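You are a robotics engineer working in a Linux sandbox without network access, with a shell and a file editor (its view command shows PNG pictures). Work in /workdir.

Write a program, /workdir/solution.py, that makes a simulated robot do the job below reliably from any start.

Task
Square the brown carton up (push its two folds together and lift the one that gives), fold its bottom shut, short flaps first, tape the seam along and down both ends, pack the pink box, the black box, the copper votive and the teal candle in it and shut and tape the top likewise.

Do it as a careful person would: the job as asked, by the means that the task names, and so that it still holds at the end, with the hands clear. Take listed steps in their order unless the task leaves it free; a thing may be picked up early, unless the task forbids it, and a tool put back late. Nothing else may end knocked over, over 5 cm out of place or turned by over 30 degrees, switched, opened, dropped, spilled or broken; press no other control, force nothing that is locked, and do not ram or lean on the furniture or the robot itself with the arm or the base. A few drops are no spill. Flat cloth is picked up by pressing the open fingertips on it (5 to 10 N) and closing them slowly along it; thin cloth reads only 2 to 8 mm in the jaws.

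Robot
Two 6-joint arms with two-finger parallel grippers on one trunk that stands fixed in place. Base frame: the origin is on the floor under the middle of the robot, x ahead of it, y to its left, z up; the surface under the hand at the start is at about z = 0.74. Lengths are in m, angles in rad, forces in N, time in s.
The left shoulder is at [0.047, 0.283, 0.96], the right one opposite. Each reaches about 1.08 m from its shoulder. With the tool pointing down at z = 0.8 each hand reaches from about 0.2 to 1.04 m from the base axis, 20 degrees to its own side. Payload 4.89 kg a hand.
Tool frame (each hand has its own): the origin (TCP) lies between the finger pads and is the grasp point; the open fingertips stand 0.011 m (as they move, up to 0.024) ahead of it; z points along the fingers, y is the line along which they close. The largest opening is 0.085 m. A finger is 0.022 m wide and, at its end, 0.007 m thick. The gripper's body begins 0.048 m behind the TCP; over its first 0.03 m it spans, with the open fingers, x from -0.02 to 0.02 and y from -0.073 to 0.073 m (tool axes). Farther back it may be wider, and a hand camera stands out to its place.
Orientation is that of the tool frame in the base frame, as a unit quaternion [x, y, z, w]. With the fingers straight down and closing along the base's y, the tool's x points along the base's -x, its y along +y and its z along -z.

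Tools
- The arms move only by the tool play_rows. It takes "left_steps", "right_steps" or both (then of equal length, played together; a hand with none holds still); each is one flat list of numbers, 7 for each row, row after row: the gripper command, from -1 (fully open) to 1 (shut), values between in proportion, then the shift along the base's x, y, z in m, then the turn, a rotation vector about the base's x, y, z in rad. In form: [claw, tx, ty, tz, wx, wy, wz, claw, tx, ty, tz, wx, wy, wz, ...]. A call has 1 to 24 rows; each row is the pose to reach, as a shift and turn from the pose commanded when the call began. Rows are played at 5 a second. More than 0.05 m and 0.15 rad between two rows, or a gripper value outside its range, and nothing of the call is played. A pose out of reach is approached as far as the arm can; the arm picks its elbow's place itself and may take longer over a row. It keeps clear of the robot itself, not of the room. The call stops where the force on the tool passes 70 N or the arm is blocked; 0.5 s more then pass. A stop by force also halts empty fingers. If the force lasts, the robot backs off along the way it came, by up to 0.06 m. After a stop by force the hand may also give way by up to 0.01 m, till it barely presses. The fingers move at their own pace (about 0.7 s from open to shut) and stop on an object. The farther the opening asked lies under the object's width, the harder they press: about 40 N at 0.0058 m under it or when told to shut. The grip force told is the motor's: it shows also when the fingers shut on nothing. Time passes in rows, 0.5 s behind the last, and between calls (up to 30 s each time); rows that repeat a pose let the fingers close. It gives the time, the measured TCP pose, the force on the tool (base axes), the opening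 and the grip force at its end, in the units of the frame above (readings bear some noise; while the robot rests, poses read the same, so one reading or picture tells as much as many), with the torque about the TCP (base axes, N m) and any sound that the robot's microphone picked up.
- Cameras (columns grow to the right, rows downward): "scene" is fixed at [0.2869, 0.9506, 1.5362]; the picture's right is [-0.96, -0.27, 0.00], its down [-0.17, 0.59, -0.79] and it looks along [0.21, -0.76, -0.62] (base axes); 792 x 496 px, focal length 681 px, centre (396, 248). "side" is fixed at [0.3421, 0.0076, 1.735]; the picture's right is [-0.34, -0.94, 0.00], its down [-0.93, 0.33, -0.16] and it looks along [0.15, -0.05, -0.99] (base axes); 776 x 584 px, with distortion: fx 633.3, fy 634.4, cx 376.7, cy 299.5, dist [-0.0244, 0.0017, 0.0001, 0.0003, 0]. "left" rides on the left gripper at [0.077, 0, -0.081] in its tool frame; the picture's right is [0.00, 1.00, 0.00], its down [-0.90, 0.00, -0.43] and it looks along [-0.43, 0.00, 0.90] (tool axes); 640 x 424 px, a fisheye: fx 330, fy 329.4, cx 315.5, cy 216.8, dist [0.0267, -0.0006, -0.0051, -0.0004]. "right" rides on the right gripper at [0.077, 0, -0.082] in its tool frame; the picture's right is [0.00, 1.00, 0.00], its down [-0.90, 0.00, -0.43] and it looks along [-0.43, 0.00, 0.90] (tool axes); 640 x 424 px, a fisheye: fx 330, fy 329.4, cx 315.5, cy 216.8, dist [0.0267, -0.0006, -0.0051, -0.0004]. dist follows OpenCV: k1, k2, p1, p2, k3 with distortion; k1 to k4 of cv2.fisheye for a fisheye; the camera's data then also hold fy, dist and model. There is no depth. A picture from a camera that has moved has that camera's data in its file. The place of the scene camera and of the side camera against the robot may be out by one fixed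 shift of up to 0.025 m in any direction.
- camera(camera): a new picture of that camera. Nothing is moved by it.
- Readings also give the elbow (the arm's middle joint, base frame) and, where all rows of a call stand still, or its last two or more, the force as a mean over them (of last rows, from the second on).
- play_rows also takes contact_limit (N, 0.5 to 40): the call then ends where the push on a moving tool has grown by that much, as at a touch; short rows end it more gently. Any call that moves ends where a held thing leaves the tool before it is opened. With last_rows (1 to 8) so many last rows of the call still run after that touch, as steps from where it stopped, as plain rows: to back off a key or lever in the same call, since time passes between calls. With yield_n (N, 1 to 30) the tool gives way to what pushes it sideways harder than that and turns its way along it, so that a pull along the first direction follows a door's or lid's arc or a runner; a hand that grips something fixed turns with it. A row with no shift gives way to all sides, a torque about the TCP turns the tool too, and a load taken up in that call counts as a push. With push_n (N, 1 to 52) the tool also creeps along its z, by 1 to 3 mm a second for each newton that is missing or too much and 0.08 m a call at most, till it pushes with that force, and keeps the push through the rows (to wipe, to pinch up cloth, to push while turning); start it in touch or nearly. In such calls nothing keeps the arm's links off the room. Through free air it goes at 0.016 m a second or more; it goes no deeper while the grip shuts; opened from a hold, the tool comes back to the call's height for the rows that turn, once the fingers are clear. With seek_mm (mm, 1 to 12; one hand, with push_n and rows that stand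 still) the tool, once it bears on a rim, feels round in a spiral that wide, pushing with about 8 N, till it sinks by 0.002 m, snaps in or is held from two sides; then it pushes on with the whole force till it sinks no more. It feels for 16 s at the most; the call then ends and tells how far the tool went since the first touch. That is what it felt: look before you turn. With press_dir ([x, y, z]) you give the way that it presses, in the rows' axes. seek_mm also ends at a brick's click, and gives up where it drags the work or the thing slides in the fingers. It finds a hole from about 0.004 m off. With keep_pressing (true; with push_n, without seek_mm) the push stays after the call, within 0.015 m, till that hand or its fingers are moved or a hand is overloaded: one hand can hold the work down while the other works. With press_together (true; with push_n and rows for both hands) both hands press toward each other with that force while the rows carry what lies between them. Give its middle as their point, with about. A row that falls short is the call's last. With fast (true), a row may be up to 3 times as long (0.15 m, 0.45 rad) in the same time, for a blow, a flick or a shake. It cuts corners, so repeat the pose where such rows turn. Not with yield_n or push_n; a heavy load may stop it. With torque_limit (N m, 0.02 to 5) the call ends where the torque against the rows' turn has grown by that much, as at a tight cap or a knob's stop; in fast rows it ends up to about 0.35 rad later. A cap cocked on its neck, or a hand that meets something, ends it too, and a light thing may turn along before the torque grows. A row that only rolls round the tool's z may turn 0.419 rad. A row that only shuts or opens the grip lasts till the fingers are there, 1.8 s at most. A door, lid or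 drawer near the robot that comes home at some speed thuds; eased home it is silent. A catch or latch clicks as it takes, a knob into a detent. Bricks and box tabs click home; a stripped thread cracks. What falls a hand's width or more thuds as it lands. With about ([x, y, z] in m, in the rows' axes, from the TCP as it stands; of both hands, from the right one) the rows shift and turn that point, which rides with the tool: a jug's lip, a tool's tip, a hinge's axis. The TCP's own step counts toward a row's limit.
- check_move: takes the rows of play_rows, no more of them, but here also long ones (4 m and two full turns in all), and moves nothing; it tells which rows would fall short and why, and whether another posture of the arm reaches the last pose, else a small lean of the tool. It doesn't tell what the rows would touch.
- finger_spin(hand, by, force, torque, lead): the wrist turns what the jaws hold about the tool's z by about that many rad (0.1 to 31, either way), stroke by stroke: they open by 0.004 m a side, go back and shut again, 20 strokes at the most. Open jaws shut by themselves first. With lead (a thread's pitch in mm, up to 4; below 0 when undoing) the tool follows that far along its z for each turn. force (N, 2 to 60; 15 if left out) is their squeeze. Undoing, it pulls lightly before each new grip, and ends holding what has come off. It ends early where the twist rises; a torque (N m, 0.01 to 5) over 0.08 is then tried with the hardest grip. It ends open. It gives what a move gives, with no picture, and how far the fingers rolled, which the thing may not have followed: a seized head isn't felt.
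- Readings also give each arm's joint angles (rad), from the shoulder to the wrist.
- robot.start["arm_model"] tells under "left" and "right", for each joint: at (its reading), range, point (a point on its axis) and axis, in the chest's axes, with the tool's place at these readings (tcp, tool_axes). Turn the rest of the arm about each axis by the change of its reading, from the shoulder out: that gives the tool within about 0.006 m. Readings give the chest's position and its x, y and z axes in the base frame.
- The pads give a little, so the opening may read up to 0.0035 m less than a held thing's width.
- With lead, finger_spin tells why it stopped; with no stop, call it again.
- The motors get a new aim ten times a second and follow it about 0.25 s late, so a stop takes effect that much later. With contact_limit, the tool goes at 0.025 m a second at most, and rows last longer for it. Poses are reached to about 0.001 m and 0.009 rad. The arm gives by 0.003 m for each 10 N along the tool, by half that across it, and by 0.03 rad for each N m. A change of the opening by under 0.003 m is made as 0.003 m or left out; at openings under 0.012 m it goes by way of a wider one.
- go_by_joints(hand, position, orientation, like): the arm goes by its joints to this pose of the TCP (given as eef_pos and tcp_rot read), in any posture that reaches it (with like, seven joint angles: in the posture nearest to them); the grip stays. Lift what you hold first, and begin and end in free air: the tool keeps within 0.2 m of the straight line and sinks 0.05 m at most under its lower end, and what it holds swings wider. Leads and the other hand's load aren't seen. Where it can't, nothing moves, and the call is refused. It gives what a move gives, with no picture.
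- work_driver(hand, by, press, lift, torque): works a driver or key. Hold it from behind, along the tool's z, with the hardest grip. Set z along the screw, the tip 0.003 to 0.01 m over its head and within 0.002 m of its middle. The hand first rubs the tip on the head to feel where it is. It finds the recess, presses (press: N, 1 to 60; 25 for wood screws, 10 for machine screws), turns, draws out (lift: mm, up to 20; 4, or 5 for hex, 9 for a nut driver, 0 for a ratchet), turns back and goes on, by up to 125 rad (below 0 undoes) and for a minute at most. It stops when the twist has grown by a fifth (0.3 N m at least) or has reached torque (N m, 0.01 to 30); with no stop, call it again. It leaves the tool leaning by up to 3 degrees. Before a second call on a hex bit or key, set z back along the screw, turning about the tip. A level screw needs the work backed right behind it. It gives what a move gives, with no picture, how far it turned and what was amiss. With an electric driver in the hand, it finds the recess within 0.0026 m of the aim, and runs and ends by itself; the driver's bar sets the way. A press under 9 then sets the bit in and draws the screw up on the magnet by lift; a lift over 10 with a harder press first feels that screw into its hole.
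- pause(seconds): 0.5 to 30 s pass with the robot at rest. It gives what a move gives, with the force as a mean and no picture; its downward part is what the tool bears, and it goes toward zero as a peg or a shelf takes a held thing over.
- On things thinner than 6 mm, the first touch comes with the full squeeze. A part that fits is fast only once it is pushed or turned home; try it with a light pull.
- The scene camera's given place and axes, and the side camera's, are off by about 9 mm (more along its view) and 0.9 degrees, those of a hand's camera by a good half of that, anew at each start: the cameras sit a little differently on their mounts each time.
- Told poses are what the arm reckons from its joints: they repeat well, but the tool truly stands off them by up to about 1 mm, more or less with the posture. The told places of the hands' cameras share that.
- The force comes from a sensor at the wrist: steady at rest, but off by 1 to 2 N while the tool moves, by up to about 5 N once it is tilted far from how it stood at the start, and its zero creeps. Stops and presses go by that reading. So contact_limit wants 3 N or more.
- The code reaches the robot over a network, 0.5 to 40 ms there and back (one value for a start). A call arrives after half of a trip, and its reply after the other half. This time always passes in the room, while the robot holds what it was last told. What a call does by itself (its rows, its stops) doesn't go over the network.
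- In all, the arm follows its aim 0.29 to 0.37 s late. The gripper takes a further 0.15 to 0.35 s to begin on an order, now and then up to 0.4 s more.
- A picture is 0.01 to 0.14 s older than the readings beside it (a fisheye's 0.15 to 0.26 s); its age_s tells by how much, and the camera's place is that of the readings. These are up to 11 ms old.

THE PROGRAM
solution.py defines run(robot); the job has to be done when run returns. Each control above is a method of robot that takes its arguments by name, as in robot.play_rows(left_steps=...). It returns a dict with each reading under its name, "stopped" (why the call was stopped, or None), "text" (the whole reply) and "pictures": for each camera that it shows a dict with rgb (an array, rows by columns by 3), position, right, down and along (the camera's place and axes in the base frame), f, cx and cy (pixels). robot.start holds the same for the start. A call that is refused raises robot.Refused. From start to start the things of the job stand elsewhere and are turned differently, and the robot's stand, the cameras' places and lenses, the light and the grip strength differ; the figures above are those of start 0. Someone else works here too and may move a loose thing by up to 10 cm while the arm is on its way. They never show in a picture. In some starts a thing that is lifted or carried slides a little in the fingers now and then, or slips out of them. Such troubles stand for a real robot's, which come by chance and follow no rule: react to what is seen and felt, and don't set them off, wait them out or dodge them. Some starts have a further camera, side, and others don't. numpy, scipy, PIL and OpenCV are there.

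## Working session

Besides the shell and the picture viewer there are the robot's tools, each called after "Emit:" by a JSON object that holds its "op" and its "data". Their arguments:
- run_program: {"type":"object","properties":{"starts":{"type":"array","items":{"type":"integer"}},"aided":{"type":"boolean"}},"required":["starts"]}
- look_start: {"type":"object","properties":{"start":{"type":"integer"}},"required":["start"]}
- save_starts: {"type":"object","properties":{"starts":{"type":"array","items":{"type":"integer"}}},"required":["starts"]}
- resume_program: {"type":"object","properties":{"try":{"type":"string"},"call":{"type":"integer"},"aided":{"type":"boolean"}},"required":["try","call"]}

Start 0 reads:
time: 0.0
left_eef_pos: [0.6748, 0.2275, 1.0509]
left_tcp_rot: [0.0, 1.0, 0.0, 0.0]
left_contact_force: [0.0, 0.0, 0.0]
left_ft_torque: [0.0, 0.0, 0.0]
left_opening: 0.0853
left_finger_force: 0.0
left_joint angles: [0.094, 0.346, 0.0, 1.398, 1.744, 1.571, 0.094]
left_elbow: [0.2019, 0.3999, 1.3601]
right_eef_pos: [0.5515, -0.2939, 1.0991]
right_tcp_rot: [0.0, 1.0, 0.001, 0.0]
right_contact_force: [0.0, 0.0, 0.0]
right_ft_torque: [0.0, 0.0, 0.0]
right_opening: 0.0853
right_finger_force: 0.1
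right_joint angles: [-0.017, 0.0, 0.0, 1.684, 1.682, 1.569, -0.017]
right_elbow: [0.0601, -0.4131, 1.385]
chest position: [0.0001, -0.0001, 0.96]
chest axes: [[1.0, 0.0, 0.0], [0.0, 1.0, 0.0], [0.0, 0.0, 1.0]]
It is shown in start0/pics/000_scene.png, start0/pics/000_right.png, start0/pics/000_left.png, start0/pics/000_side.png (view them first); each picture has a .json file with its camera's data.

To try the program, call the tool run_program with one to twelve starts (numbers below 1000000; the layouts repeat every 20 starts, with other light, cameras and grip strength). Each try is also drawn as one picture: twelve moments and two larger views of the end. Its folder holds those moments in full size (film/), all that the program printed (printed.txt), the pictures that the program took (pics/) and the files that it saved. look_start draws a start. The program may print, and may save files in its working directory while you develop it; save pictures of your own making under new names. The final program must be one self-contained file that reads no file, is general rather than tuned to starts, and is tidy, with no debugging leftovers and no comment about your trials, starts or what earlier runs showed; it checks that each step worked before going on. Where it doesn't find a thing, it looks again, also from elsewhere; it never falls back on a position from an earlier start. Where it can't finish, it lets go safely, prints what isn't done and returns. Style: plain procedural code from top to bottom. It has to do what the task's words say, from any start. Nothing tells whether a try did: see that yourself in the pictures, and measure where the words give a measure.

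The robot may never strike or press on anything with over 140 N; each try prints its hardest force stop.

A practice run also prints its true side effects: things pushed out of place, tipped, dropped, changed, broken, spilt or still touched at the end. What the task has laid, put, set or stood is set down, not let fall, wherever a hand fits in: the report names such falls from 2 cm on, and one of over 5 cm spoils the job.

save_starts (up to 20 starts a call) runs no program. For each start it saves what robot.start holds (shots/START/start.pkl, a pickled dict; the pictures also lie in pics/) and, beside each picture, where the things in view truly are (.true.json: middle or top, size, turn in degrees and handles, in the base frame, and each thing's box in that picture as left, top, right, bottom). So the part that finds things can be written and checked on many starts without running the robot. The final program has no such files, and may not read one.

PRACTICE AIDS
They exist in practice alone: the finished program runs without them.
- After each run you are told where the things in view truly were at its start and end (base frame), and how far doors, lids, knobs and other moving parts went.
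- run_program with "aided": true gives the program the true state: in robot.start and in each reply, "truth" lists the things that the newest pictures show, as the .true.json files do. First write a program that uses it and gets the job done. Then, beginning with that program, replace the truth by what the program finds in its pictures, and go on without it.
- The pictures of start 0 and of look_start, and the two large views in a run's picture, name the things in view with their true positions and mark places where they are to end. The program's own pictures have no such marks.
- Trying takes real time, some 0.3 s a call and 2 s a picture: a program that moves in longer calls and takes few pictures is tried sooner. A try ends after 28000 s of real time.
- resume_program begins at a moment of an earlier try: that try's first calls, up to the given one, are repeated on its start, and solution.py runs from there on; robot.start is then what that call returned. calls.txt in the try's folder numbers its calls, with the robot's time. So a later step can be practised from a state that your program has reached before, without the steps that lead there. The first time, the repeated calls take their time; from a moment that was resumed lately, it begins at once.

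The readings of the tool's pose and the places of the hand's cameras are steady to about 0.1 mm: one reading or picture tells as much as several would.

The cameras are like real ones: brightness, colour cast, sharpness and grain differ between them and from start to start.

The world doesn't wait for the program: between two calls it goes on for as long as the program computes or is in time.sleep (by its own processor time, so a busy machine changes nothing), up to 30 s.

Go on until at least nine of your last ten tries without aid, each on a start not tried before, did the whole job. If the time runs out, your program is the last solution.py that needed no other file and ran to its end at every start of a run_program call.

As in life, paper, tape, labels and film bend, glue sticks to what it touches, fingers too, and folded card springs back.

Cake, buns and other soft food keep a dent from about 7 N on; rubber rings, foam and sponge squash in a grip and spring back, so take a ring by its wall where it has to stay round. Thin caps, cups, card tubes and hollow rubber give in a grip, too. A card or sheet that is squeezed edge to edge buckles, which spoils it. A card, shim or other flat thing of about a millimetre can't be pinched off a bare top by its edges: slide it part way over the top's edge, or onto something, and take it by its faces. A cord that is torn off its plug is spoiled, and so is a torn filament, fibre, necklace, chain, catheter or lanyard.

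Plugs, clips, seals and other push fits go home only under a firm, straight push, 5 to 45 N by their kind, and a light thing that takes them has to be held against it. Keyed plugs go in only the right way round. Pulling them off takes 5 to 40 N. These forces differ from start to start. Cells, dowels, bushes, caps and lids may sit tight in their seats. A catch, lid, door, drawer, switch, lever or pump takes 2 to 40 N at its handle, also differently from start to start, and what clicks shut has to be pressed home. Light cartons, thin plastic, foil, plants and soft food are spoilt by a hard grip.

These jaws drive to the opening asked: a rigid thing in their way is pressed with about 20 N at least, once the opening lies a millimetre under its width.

```bash
cd /workdir; ls -laR . | head -60; cat start0/pics/*.json; nproc; free -g; python3 -c "import cv2, scipy, numpy; print(cv2.__version__, scipy.__version__, numpy.__version__)"
```

```text
.:
total 16
drwxr-xr-x  4 agent agent 4096 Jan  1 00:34 .
drwxr-xr-x 22 root  root  4096 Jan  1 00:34 ..
drwxr-xr-x  2 agent agent 4096 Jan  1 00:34 pics
drwxr-xr-x  3 agent agent 4096 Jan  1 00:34 start0

./pics:
total 8
drwxr-xr-x 2 agent agent 4096 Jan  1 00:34 .
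drwxr-xr-x 4 agent agent 4096 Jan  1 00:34 ..

./start0:
total 12
drwxr-xr-x 3 agent agent 4096 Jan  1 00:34 .
drwxr-xr-x 4 agent agent 4096 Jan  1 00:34 ..
drwxr-xr-x 2 agent agent 4096 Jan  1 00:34 pics

./start0/pics:
total 1984
drwxr-xr-x 2 agent agent   4096 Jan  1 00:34 .
drwxr-xr-x 3 agent agent   4096 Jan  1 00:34 ..
-rw-r--r-- 1 agent agent    274 Jan  1  1970 000_left.json
-rw-r--r-- 1 agent agent 382642 Jan  1  1970 000_left.png
-rw-r--r-- 1 agent agent    273 Jan  1  1970 000_right.json
-rw-r--r-- 1 agent agent 413310 Jan  1  1970 000_right.png
-rw-r--r-- 1 agent agent    199 Jan  1  1970 000_scene.json
-rw-r--r-- 1 agent agent 502524 Jan  1  1970 000_scene.png
-rw-r--r-- 1 agent agent    273 Jan  1  1970 000_side.json
-rw-r--r-- 1 agent agent 703233 Jan  1  1970 000_side.png
{"position": [0.5979, 0.2279, 1.132], "right": [0.0004, 1.0, -0.0003], "down": [0.9024, -0.0003, 0.4309], "along": [0.4309, -0.0004, -0.9024], "f": 330.0, "cx": 315.5, "cy": 216.8, "fy": 329.4, "dist": [0.0267, -0.0006, -0.0051, -0.0004], "model": "fisheye", "age_s": 0.239}{"position": [0.4744, -0.2944, 1.1802], "right": [0.0001, 1.0, 0.0012], "down": [0.9027, -0.0005, 0.4303], "along": [0.4303, 0.001, -0.9027], "f": 330.0, "cx": 315.5, "cy": 216.8, "fy": 329.4, "dist": [0.0267, -0.0006, -0.0051, -0.0004], "model": "fisheye", "age_s": 0.198}{"position": [0.2869, 0.9506, 1.5362], "right": [-0.9627, -0.2706, 0.0], "down": [-0.1666, 0.5926, -0.7881], "along": [0.2133, -0.7587, -0.6155], "f": 681.4, "cx": 396.0, "cy": 248.0, "age_s": 0.031}{"position": [0.3421, 0.0076, 1.735], "right": [-0.3367, -0.9416, 0.0], "down": [-0.9294, 0.3323, -0.1604], "along": [0.151, -0.054, -0.987], "f": 633.3, "cx": 376.7, "cy": 299.5, "fy": 634.4, "dist": [-0.0244, 0.0017, 0.0001, 0.0003, 0], "model": "radial",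 "age_s": 0.044}2
               total        used        free      shared  buff/cache   available
Mem:               3           0           3           0           0           3
Swap:              0           0           0
4.12.0 1.16.1 2.3.5
```

View /workdir/start0/pics/000_scene.png

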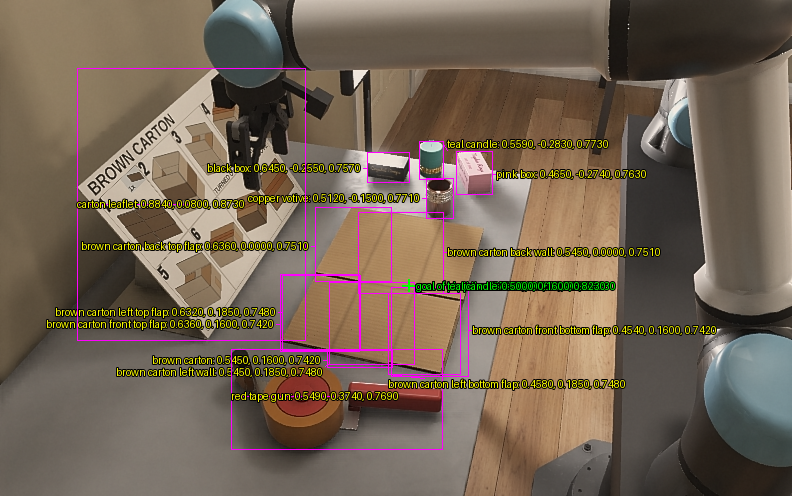

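View /workdir/start0/pics/000_side.png

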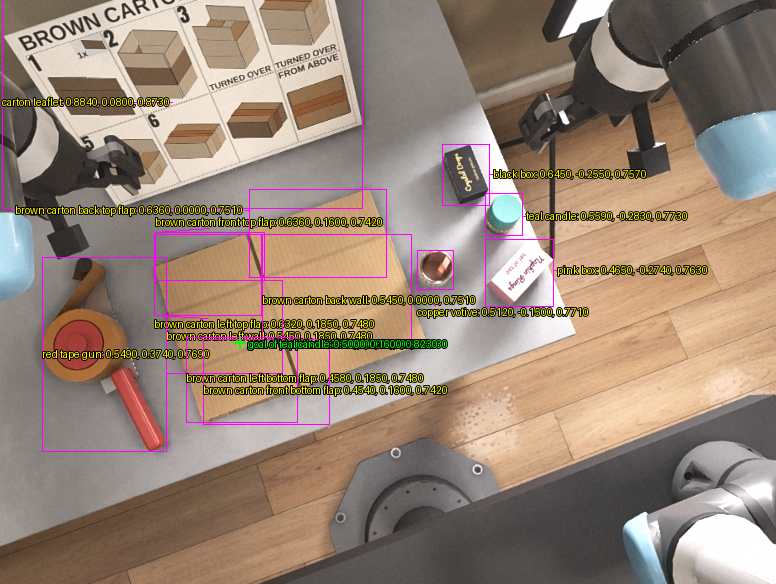

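View /workdir/start0/pics/000_left.png

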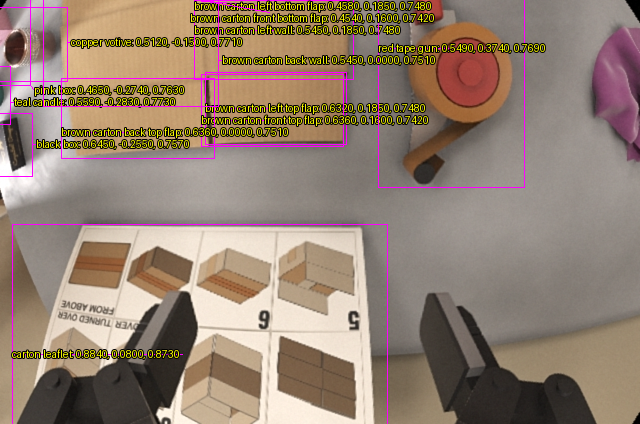

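View /workdir/start0/pics/000_right.png

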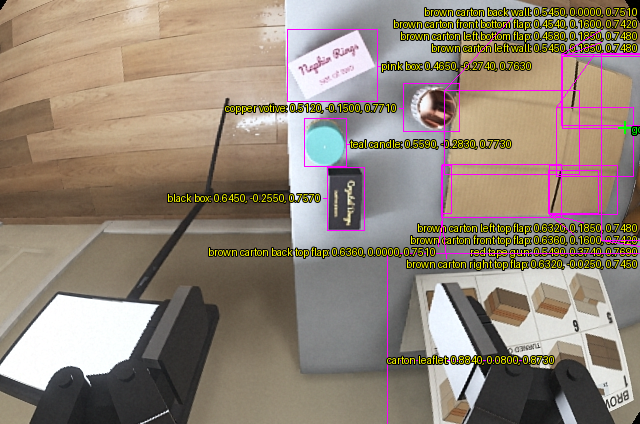

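Emit:
{"op": "save_starts", "data": {"starts": [0,1,2,3,4,5,6,7,8,9,10,11,12,13,14,15,16,17,18,19]}}

```text
shots/0: start.pkl, pics/000_scene.true.json, pics/000_right.true.json, pics/000_left.true.json, pics/000_side.true.json
shots/1: start.pkl, pics/000_scene.true.json, pics/000_right.true.json, pics/000_left.true.json, pics/000_side.true.json
shots/2: start.pkl, pics/000_scene.true.json, pics/000_right.true.json, pics/000_left.true.json, pics/000_side.true.json
shots/3: start.pkl, pics/000_scene.true.json, pics/000_right.true.json, pics/000_left.true.json, pics/000_side.true.json
shots/4: start.pkl, pics/000_scene.true.json, pics/000_right.true.json, pics/000_left.true.json, pics/000_side.true.json
shots/5: start.pkl, pics/000_scene.true.json, pics/000_right.true.json, pics/000_left.true.json, pics/000_side.true.json
shots/6: start.pkl, pics/000_scene.true.json, pics/000_right.true.json, pics/000_left.true.json, pics/000_side.true.json
shots/7: start.pkl, pics/000_scene.true.json, pics/000_right.true.json, pics/000_left.true.json, pics/000_side.true.json
shots/8: start.pkl, pics/000_scene.true.json, pics/000_right.true.json, pics/000_left.true.json, pics/000_side.true.json
shots/9: start.pkl, pics/000_scene.true.json, pics/000_right.true.json, pics/000_left.true.json, pics/000_side.true.json
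shots/10: start.pkl, pics/000_scene.true.json, pics/000_right.true.json, pics/000_left.true.json, pics/000_side.true.json
shots/11: start.pkl, pics/000_scene.true.json, pics/000_right.true.json, pics/000_left.true.json, pics/000_side.true.json
shots/12: start.pkl, pics/000_scene.true.json, pics/000_right.true.json, pics/000_left.true.json, pics/000_side.true.json
shots/13: start.pkl, pics/000_scene.true.json, pics/000_right.true.json, pics/000_left.true.json, pics/000_side.true.json
shots/14: start.pkl, pics/000_scene.true.json, pics/000_right.true.json, pics/000_left.true.json, pics/000_side.true.json
shots/15: start.pkl, pics/000_scene.true.json, pics/000_right.true.json, pics/000_left.true.json, pics/000_side.true.json
shots/16: start.pkl, pics/000_scene.true.json, pics/000_right.true.json, pics/000_left.true.json, pics/000_side.true.json
shots/17: start.pkl, pics/000_scene.true.json, pics/000_right.true.json, pics/000_left.true.json, pics/000_side.true.json
shots/18: start.pkl, pics/000_scene.true.json, pics/000_right.true.json, pics/000_left.true.json, pics/000_side.true.json
shots/19: start.pkl, pics/000_scene.true.json, pics/000_right.true.json, pics/000_left.true.json, pics/000_side.true.json
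```

```bash
cd /workdir; ls -R shots/0; python3 -c "
import pickle, json
s=pickle.load(open('shots/0/start.pkl','rb'))
for k,v in s.items():
    if k=='pictures':
        for c,p in v.items(): print(c,{a:(b if a!='rgb' else b.shape) for a,b in p.items()})
    else: print(k,repr(v))
"; cat shots/0/pics/000_side.true.json; echo; cat shots/0/pics/000_scene.true.json
```

```text
shots/0:
pics
start.pkl

shots/0/pics:
000_left.json
000_left.png
000_left.true.json
000_right.json
000_right.png
000_right.true.json
000_scene.json
000_scene.png
000_scene.true.json
000_side.json
000_side.png
000_side.true.json
stopped None
text 'time: 0.0\nleft_eef_pos: [0.6748, 0.2275, 1.0509]\nleft_tcp_rot: [0.0, 1.0, 0.0, 0.0]\nleft_contact_force: [0.0, 0.0, 0.0]\nleft_ft_torque: [0.0, 0.0, 0.0]\nleft_opening: 0.0853\nleft_finger_force: 0.0\nleft_joint angles: [0.094, 0.346, 0.0, 1.398, 1.744, 1.571, 0.094]\nleft_elbow: [0.2019, 0.3999, 1.3601]\nright_eef_pos: [0.5515, -0.2939, 1.0991]\nright_tcp_rot: [0.0, 1.0, 0.001, 0.0]\nright_contact_force: [0.0, 0.0, 0.0]\nright_ft_torque: [0.0, 0.0, 0.0]\nright_opening: 0.0853\nright_finger_force: 0.1\nright_joint angles: [-0.017, 0.0, 0.0, 1.684, 1.682, 1.569, -0.017]\nright_elbow: [0.0601, -0.4131, 1.385]\nchest position: [0.0001, -0.0001, 0.96]\nchest axes: [[1.0, 0.0, 0.0], [0.0, 1.0, 0.0], [0.0, 0.0, 1.0]]'
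time 0.0
left_eef_pos [0.6748, 0.2275, 1.0509]
left_tcp_rot [0.0, 1.0, 0.0, 0.0]
left_contact_force [0.0, 0.0, 0.0]
left_ft_torque [0.0, 0.0, 0.0]
left_opening 0.0853
left_finger_force 0.0
left_joint angles [0.094, 0.346, 0.0, 1.398, 1.744, 1.571, 0.094]
left_elbow [0.2019, 0.3999, 1.3601]
right_eef_pos [0.5515, -0.2939, 1.0991]
right_tcp_rot [0.0, 1.0, 0.001, 0.0]
right_contact_force [0.0, 0.0, 0.0]
right_ft_torque [0.0, 0.0, 0.0]
right_opening 0.0853
right_finger_force 0.1
right_joint angles [-0.017, 0.0, 0.0, 1.684, 1.682, 1.569, -0.017]
right_elbow [0.0601, -0.4131, 1.385]
chest position [0.0001, -0.0001, 0.96]
chest axes [[1.0, 0.0, 0.0], [0.0, 1.0, 0.0], [0.0, 0.0, 1.0]]
scene {'position': array([0.2869, 0.9506, 1.5362]), 'right': array([-0.9627, -0.2706,  0.    ]), 'down': array([-0.1666,  0.5926, -0.7881]), 'along': array([ 0.2133, -0.7587, -0.6155]), 'f': 681.4, 'cx': 396.0, 'cy': 248.0, 'age_s': 0.031, 'rgb': (496, 792, 3)}
right {'position': array([ 0.4744, -0.2944,  1.1802]), 'right': array([1.0e-04, 1.0e+00, 1.2e-03]), 'down': array([ 9.027e-01, -5.000e-04,  4.303e-01]), 'along': array([ 0.4303,  0.001 , -0.9027]), 'f': 330.0, 'cx': 315.5, 'cy': 216.8, 'fy': 329.4, 'dist': array([ 0.0267, -0.0006, -0.0051, -0.0004]), 'model': 'fisheye', 'age_s': 0.198, 'rgb': (424, 640, 3)}
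left {'position': array([0.5979, 0.2279, 1.132 ]), 'right': array([ 4.e-04,  1.e+00, -3.e-04]), 'down': array([ 9.024e-01, -3.000e-04,  4.309e-01]), 'along': array([ 4.309e-01, -4.000e-04, -9.024e-01]), 'f': 330.0, 'cx': 315.5, 'cy': 216.8, 'fy': 329.4, 'dist': array([ 0.0267, -0.0006, -0.0051, -0.0004]), 'model': 'fisheye', 'age_s': 0.239, 'rgb': (424, 640, 3)}
side {'position': array([0.3421, 0.0076, 1.735 ]), 'right': array([-0.3367, -0.9416,  0.    ]), 'down': array([-0.9294,  0.3323, -0.1604]), 'along': array([ 0.151, -0.054, -0.987]), 'f': 633.3, 'cx': 376.7, 'cy': 299.5, 'fy': 634.4, 'dist': array([-0.0244,  0.0017,  0.0001,  0.0003,  0.    ]), 'model': 'radial', 'age_s': 0.044, 'rgb': (584, 776, 3)}
arm_model {'left': {'at': [0.09355, 0.34488, 0.0, 1.39801, 1.74341, 1.5708, 0.09355], 'range': [[-2.96706, 2.96706], [-1.65806, 1.95477], [0.0, 0.0], [0.03491, 2.86234], [-1.15192, 4.76475], [-2.96706, 2.96706], [-3.05433, 3.05433]], 'point': [[0.06, 0.42, 0.0], [0.0471, 0.2826, 0.0], [0.0471, 0.2826, 0.0], [0.2024, 0.3996, 0.4], [0.5869, 0.3635, 0.3328], [0.5751, 0.2371, 0.3328], [0.6747, 0.2277, 0.2329]], 'axis': [[0.0, 0.0, -1.0], [0.0934, 0.9956, 0.0], [0.0, 0.0, 0.0], [0.0934, 0.9956, 0.0], [-0.0934, -0.9956, 0.0], [0.9956, -0.0934, 0.0006], [-0.0006, 0.0001, 1.0]], 'slides': [False, False, False, False, False, False, False], 'tcp': [0.6748, 0.2277, 0.0908], 'tool_axes': [[-1.0, 0.0001, -0.0006], [0.0001, 1.0, -0.0001], [0.0006, -0.0001, -1.0]]}, 'right': {'at': [-0.01693, -0.0007, 0.0, 1.68372, 1.68285, 1.56957, -0.01693], 'range': [[-2.96706, 2.96706], [-1.65806, 1.95477], [0.0, 0.0], [0.03491, 2.86234], [-1.15192, 4.76475], [-2.96706, 2.96706], [-3.05433, 3.05433]], 'point': [[0.06, -0.42, 0.0], [0.0623, -0.282, 0.0], [0.0623, -0.282, 0.0], [0.0598, -0.413, 0.425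], [0.4493, -0.4196, 0.3811], [0.4515, -0.2926, 0.3811], [0.5514, -0.2942, 0.281]], 'axis': [[0.0, 0.0, 1.0], [0.0169, 0.9999, 0.0], [0.0, 0.0, 0.0], [0.0169, 0.9999, 0.0], [-0.0169, -0.9999, 0.0], [-0.9999, 0.0169, 0.0003], [-0.0003, 0.0012, -1.0]], 'slides': [False, False, False, False, False, False, False], 'tcp': [0.5514, -0.294, 0.139], 'tool_axes': [[-1.0, 0.0, 0.0003], [0.0, 1.0, 0.0012], [-0.0003, 0.0012, -1.0]]}}
{"time_s": 0.0, "things": [{"name": "brown carton", "centre": [0.545, 0.16, 0.742], "size": [0.21, 0.101, 0.004], "yaw": -90.0, "tilt": 0, "foot_top_z": [0.74, 0.743]}, {"name": "pink box", "centre": [0.465, -0.274, 0.763], "size": [0.09, 0.048, 0.046], "yaw": 117.0, "tilt": 0, "foot_top_z": [0.74, 0.786], "box": [485, 239, 553, 306]}, {"name": "brown carton inside", "top": [0.5, 0.16, 0.823], "size": [0.198, 0.148], "yaw": -90.0}, {"name": "black box", "centre": [0.645, -0.255, 0.757], "size": [0.08, 0.045, 0.034], "yaw": 0.0, "tilt": 0, "foot_top_z": [0.74, 0.774], "box": [442, 144, 489, 205]}, {"name": "copper votive", "centre": [0.512, -0.15, 0.771], "size": [0.05, 0.05, 0.062], "yaw": 135.0, "tilt": 0, "foot_top_z": [0.74, 0.802], "box": [417, 250, 453, 289]}, {"name": "teal candle", "centre": [0.559, -0.283, 0.773], "size": [0.048, 0.048, 0.066], "yaw": 24.0, "tilt": 0, "foot_top_z": [0.74, 0.806], "box": [485, 193, 522, 235]}, {"name": "brown carton left top flap", "centre": [0.632, 0.185, 0.748], "handles": [[0.665, 0.185, 0.748]], "moves": "turns", "axis": [0.0, 1.0, -0.03], "pivot": [0.592, 0.185, 0.748], "now": 0.0, "shut_open": [90.0, 0.0], "box": [154, 234, 261, 315]}, {"name": "brown carton front top flap", "centre": [0.636, 0.16, 0.742], "handles": [[0.669, 0.16, 0.742]], "moves": "turns", "axis": [0.0, -1.0, 0.0], "pivot": [0.596, 0.16,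 0.742], "now": 0.0, "shut_open": [90.0, 0.0], "box": [155, 232, 264, 280]}, {"name": "brown carton left wall", "centre": [0.545, 0.185, 0.748], "moves": "turns", "axis": [-1.0, 0.0, 0.0], "pivot": [0.545, 0.105, 0.749], "now": 2.0, "shut_open": [90.0, 0.0], "box": [166, 280, 282, 373]}, {"name": "red tape gun", "centre": [0.549, 0.374, 0.769], "size": [0.307, 0.125, 0.058], "yaw": 10.0, "tilt": 0, "foot_top_z": [0.74, 0.798], "handles": [[0.46, 0.341, 0.769]], "box": [42, 257, 166, 451]}, {"name": "carton leaflet", "centre": [0.884, 0.08, 0.873], "size": [0.42, 0.193, 0.265], "yaw": -90.0, "tilt": 0, "foot_top_z": [0.74, 1.005], "box": [2, -6, 362, 208]}, {"name": "brown carton left bottom flap", "centre": [0.458, 0.185, 0.748], "handles": [[0.425, 0.159, 0.749]], "moves": "turns", "axis": [0.0, -1.0, 0.03], "pivot": [0.498, 0.185, 0.748], "now": 0.0, "shut_open": [90.0, 0.0], "box": [186, 337, 297, 422]}, {"name": "brown carton back top flap", "centre": [0.636, 0.0, 0.751], "handles": [[0.669, 0.0, 0.751]], "moves": "turns", "axis": [0.0, 1.0, 0.0], "pivot": [0.596, 0.0, 0.751], "now": 0.0, "shut_open": [90.0, 0.0], "box": [249, 189, 386, 277]}, {"name": "brown carton front bottom flap", "centre": [0.454, 0.16, 0.742], "handles": [[0.421, 0.194, 0.742]], "moves": "turns", "axis": [0.0, 1.0, 0.0], "pivot": [0.494, 0.16, 0.742], "now": 0.0, "shut_open": [90.0, 0.0], "box": [203, 339, 329, 424]}, {"name": "brown carton back wall", "centre": [0.545, 0.0, 0.751], "moves": "turns", "axis": [-1.0, 0.0, 0.0], "pivot": [0.545, -0.105, 0.749], "now": 178.0, "shut_open": [90.0, 0.0], "box": [262, 234, 411, 339]}, {"name": "brown carton right top flap", "centre": [0.632, -0.025, 0.745], "handles": [[0.665, -0.025, 0.745]], "moves": "turns", "axis": [0.0, -1.0, 0.03], "pivot": [0.592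, -0.025, 0.745], "now": -0.0, "shut_open": [90.0, 0.0]}]}
{"time_s": 0.0, "things": [{"name": "brown carton", "centre": [0.545, 0.16, 0.742], "size": [0.21, 0.101, 0.004], "yaw": -90.0, "tilt": 0, "foot_top_z": [0.74, 0.743], "box": [327, 350, 392, 367]}, {"name": "pink box", "centre": [0.465, -0.274, 0.763], "size": [0.09, 0.048, 0.046], "yaw": 117.0, "tilt": 0, "foot_top_z": [0.74, 0.786], "box": [456, 151, 492, 194]}, {"name": "brown carton inside", "top": [0.5, 0.16, 0.823], "size": [0.198, 0.148], "yaw": -90.0}, {"name": "black box", "centre": [0.645, -0.255, 0.757], "size": [0.08, 0.045, 0.034], "yaw": 0.0, "tilt": 0, "foot_top_z": [0.74, 0.774], "box": [367, 152, 409, 182]}, {"name": "copper votive", "centre": [0.512, -0.15, 0.771], "size": [0.05, 0.05, 0.062], "yaw": 135.0, "tilt": 0, "foot_top_z": [0.74, 0.802], "box": [426, 178, 453, 218]}, {"name": "teal candle", "centre": [0.559, -0.283, 0.773], "size": [0.048, 0.048, 0.066], "yaw": 24.0, "tilt": 0, "foot_top_z": [0.74, 0.806], "box": [419, 141, 443, 179]}, {"name": "brown carton left top flap", "centre": [0.632, 0.185, 0.748], "handles": [[0.665, 0.185, 0.748]], "moves": "turns", "axis": [0.0, 1.0, -0.03], "pivot": [0.592, 0.185, 0.748], "now": 0.0, "shut_open": [90.0, 0.0], "box": [282, 275, 360, 350]}, {"name": "brown carton front top flap", "centre": [0.636, 0.16, 0.742], "handles": [[0.669, 0.16, 0.742]], "moves": "turns", "axis": [0.0, -1.0, 0.0], "pivot": [0.596, 0.16, 0.742], "now": 0.0, "shut_open": [90.0, 0.0], "box": [280, 274, 359, 351]}, {"name": "brown carton left wall", "centre": [0.545, 0.185, 0.748], "moves": "turns", "axis": [-1.0, 0.0, 0.0], "pivot": [0.545, 0.105, 0.749], "now": 2.0, "shut_open": [90.0, 0.0], "box": [329, 282, 414, 364]}, {"name": "red tape gun", "centre": [0.549, 0.374,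 0.769], "size": [0.307, 0.125, 0.058], "yaw": 10.0, "tilt": 0, "foot_top_z": [0.74, 0.798], "handles": [[0.46, 0.341, 0.769]], "box": [231, 349, 442, 449]}, {"name": "carton leaflet", "centre": [0.884, 0.08, 0.873], "size": [0.42, 0.193, 0.265], "yaw": -90.0, "tilt": 0, "foot_top_z": [0.74, 1.005], "box": [77, 68, 305, 340]}, {"name": "brown carton left bottom flap", "centre": [0.458, 0.185, 0.748], "handles": [[0.425, 0.159, 0.749]], "moves": "turns", "axis": [0.0, -1.0, 0.03], "pivot": [0.498, 0.185, 0.748], "now": 0.0, "shut_open": [90.0, 0.0], "box": [388, 293, 460, 374]}, {"name": "brown carton back top flap", "centre": [0.636, 0.0, 0.751], "handles": [[0.669, 0.0, 0.751]], "moves": "turns", "axis": [0.0, 1.0, 0.0], "pivot": [0.596, 0.0, 0.751], "now": 0.0, "shut_open": [90.0, 0.0], "box": [315, 207, 391, 281]}, {"name": "brown carton front bottom flap", "centre": [0.454, 0.16, 0.742], "handles": [[0.421, 0.194, 0.742]], "moves": "turns", "axis": [0.0, 1.0, 0.0], "pivot": [0.494, 0.16, 0.742], "now": 0.0, "shut_open": [90.0, 0.0], "box": [391, 287, 468, 376]}, {"name": "brown carton back wall", "centre": [0.545, 0.0, 0.751], "moves": "turns", "axis": [-1.0, 0.0, 0.0], "pivot": [0.545, -0.105, 0.749], "now": 178.0, "shut_open": [90.0, 0.0], "box": [358, 212, 443, 293]}, {"name": "brown carton right top flap", "centre": [0.632, -0.025, 0.745], "handles": [[0.665, -0.025, 0.745]], "moves": "turns", "axis": [0.0, -1.0, 0.03], "pivot": [0.592, -0.025, 0.745], "now": -0.0, "shut_open": [90.0, 0.0]}]}
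```

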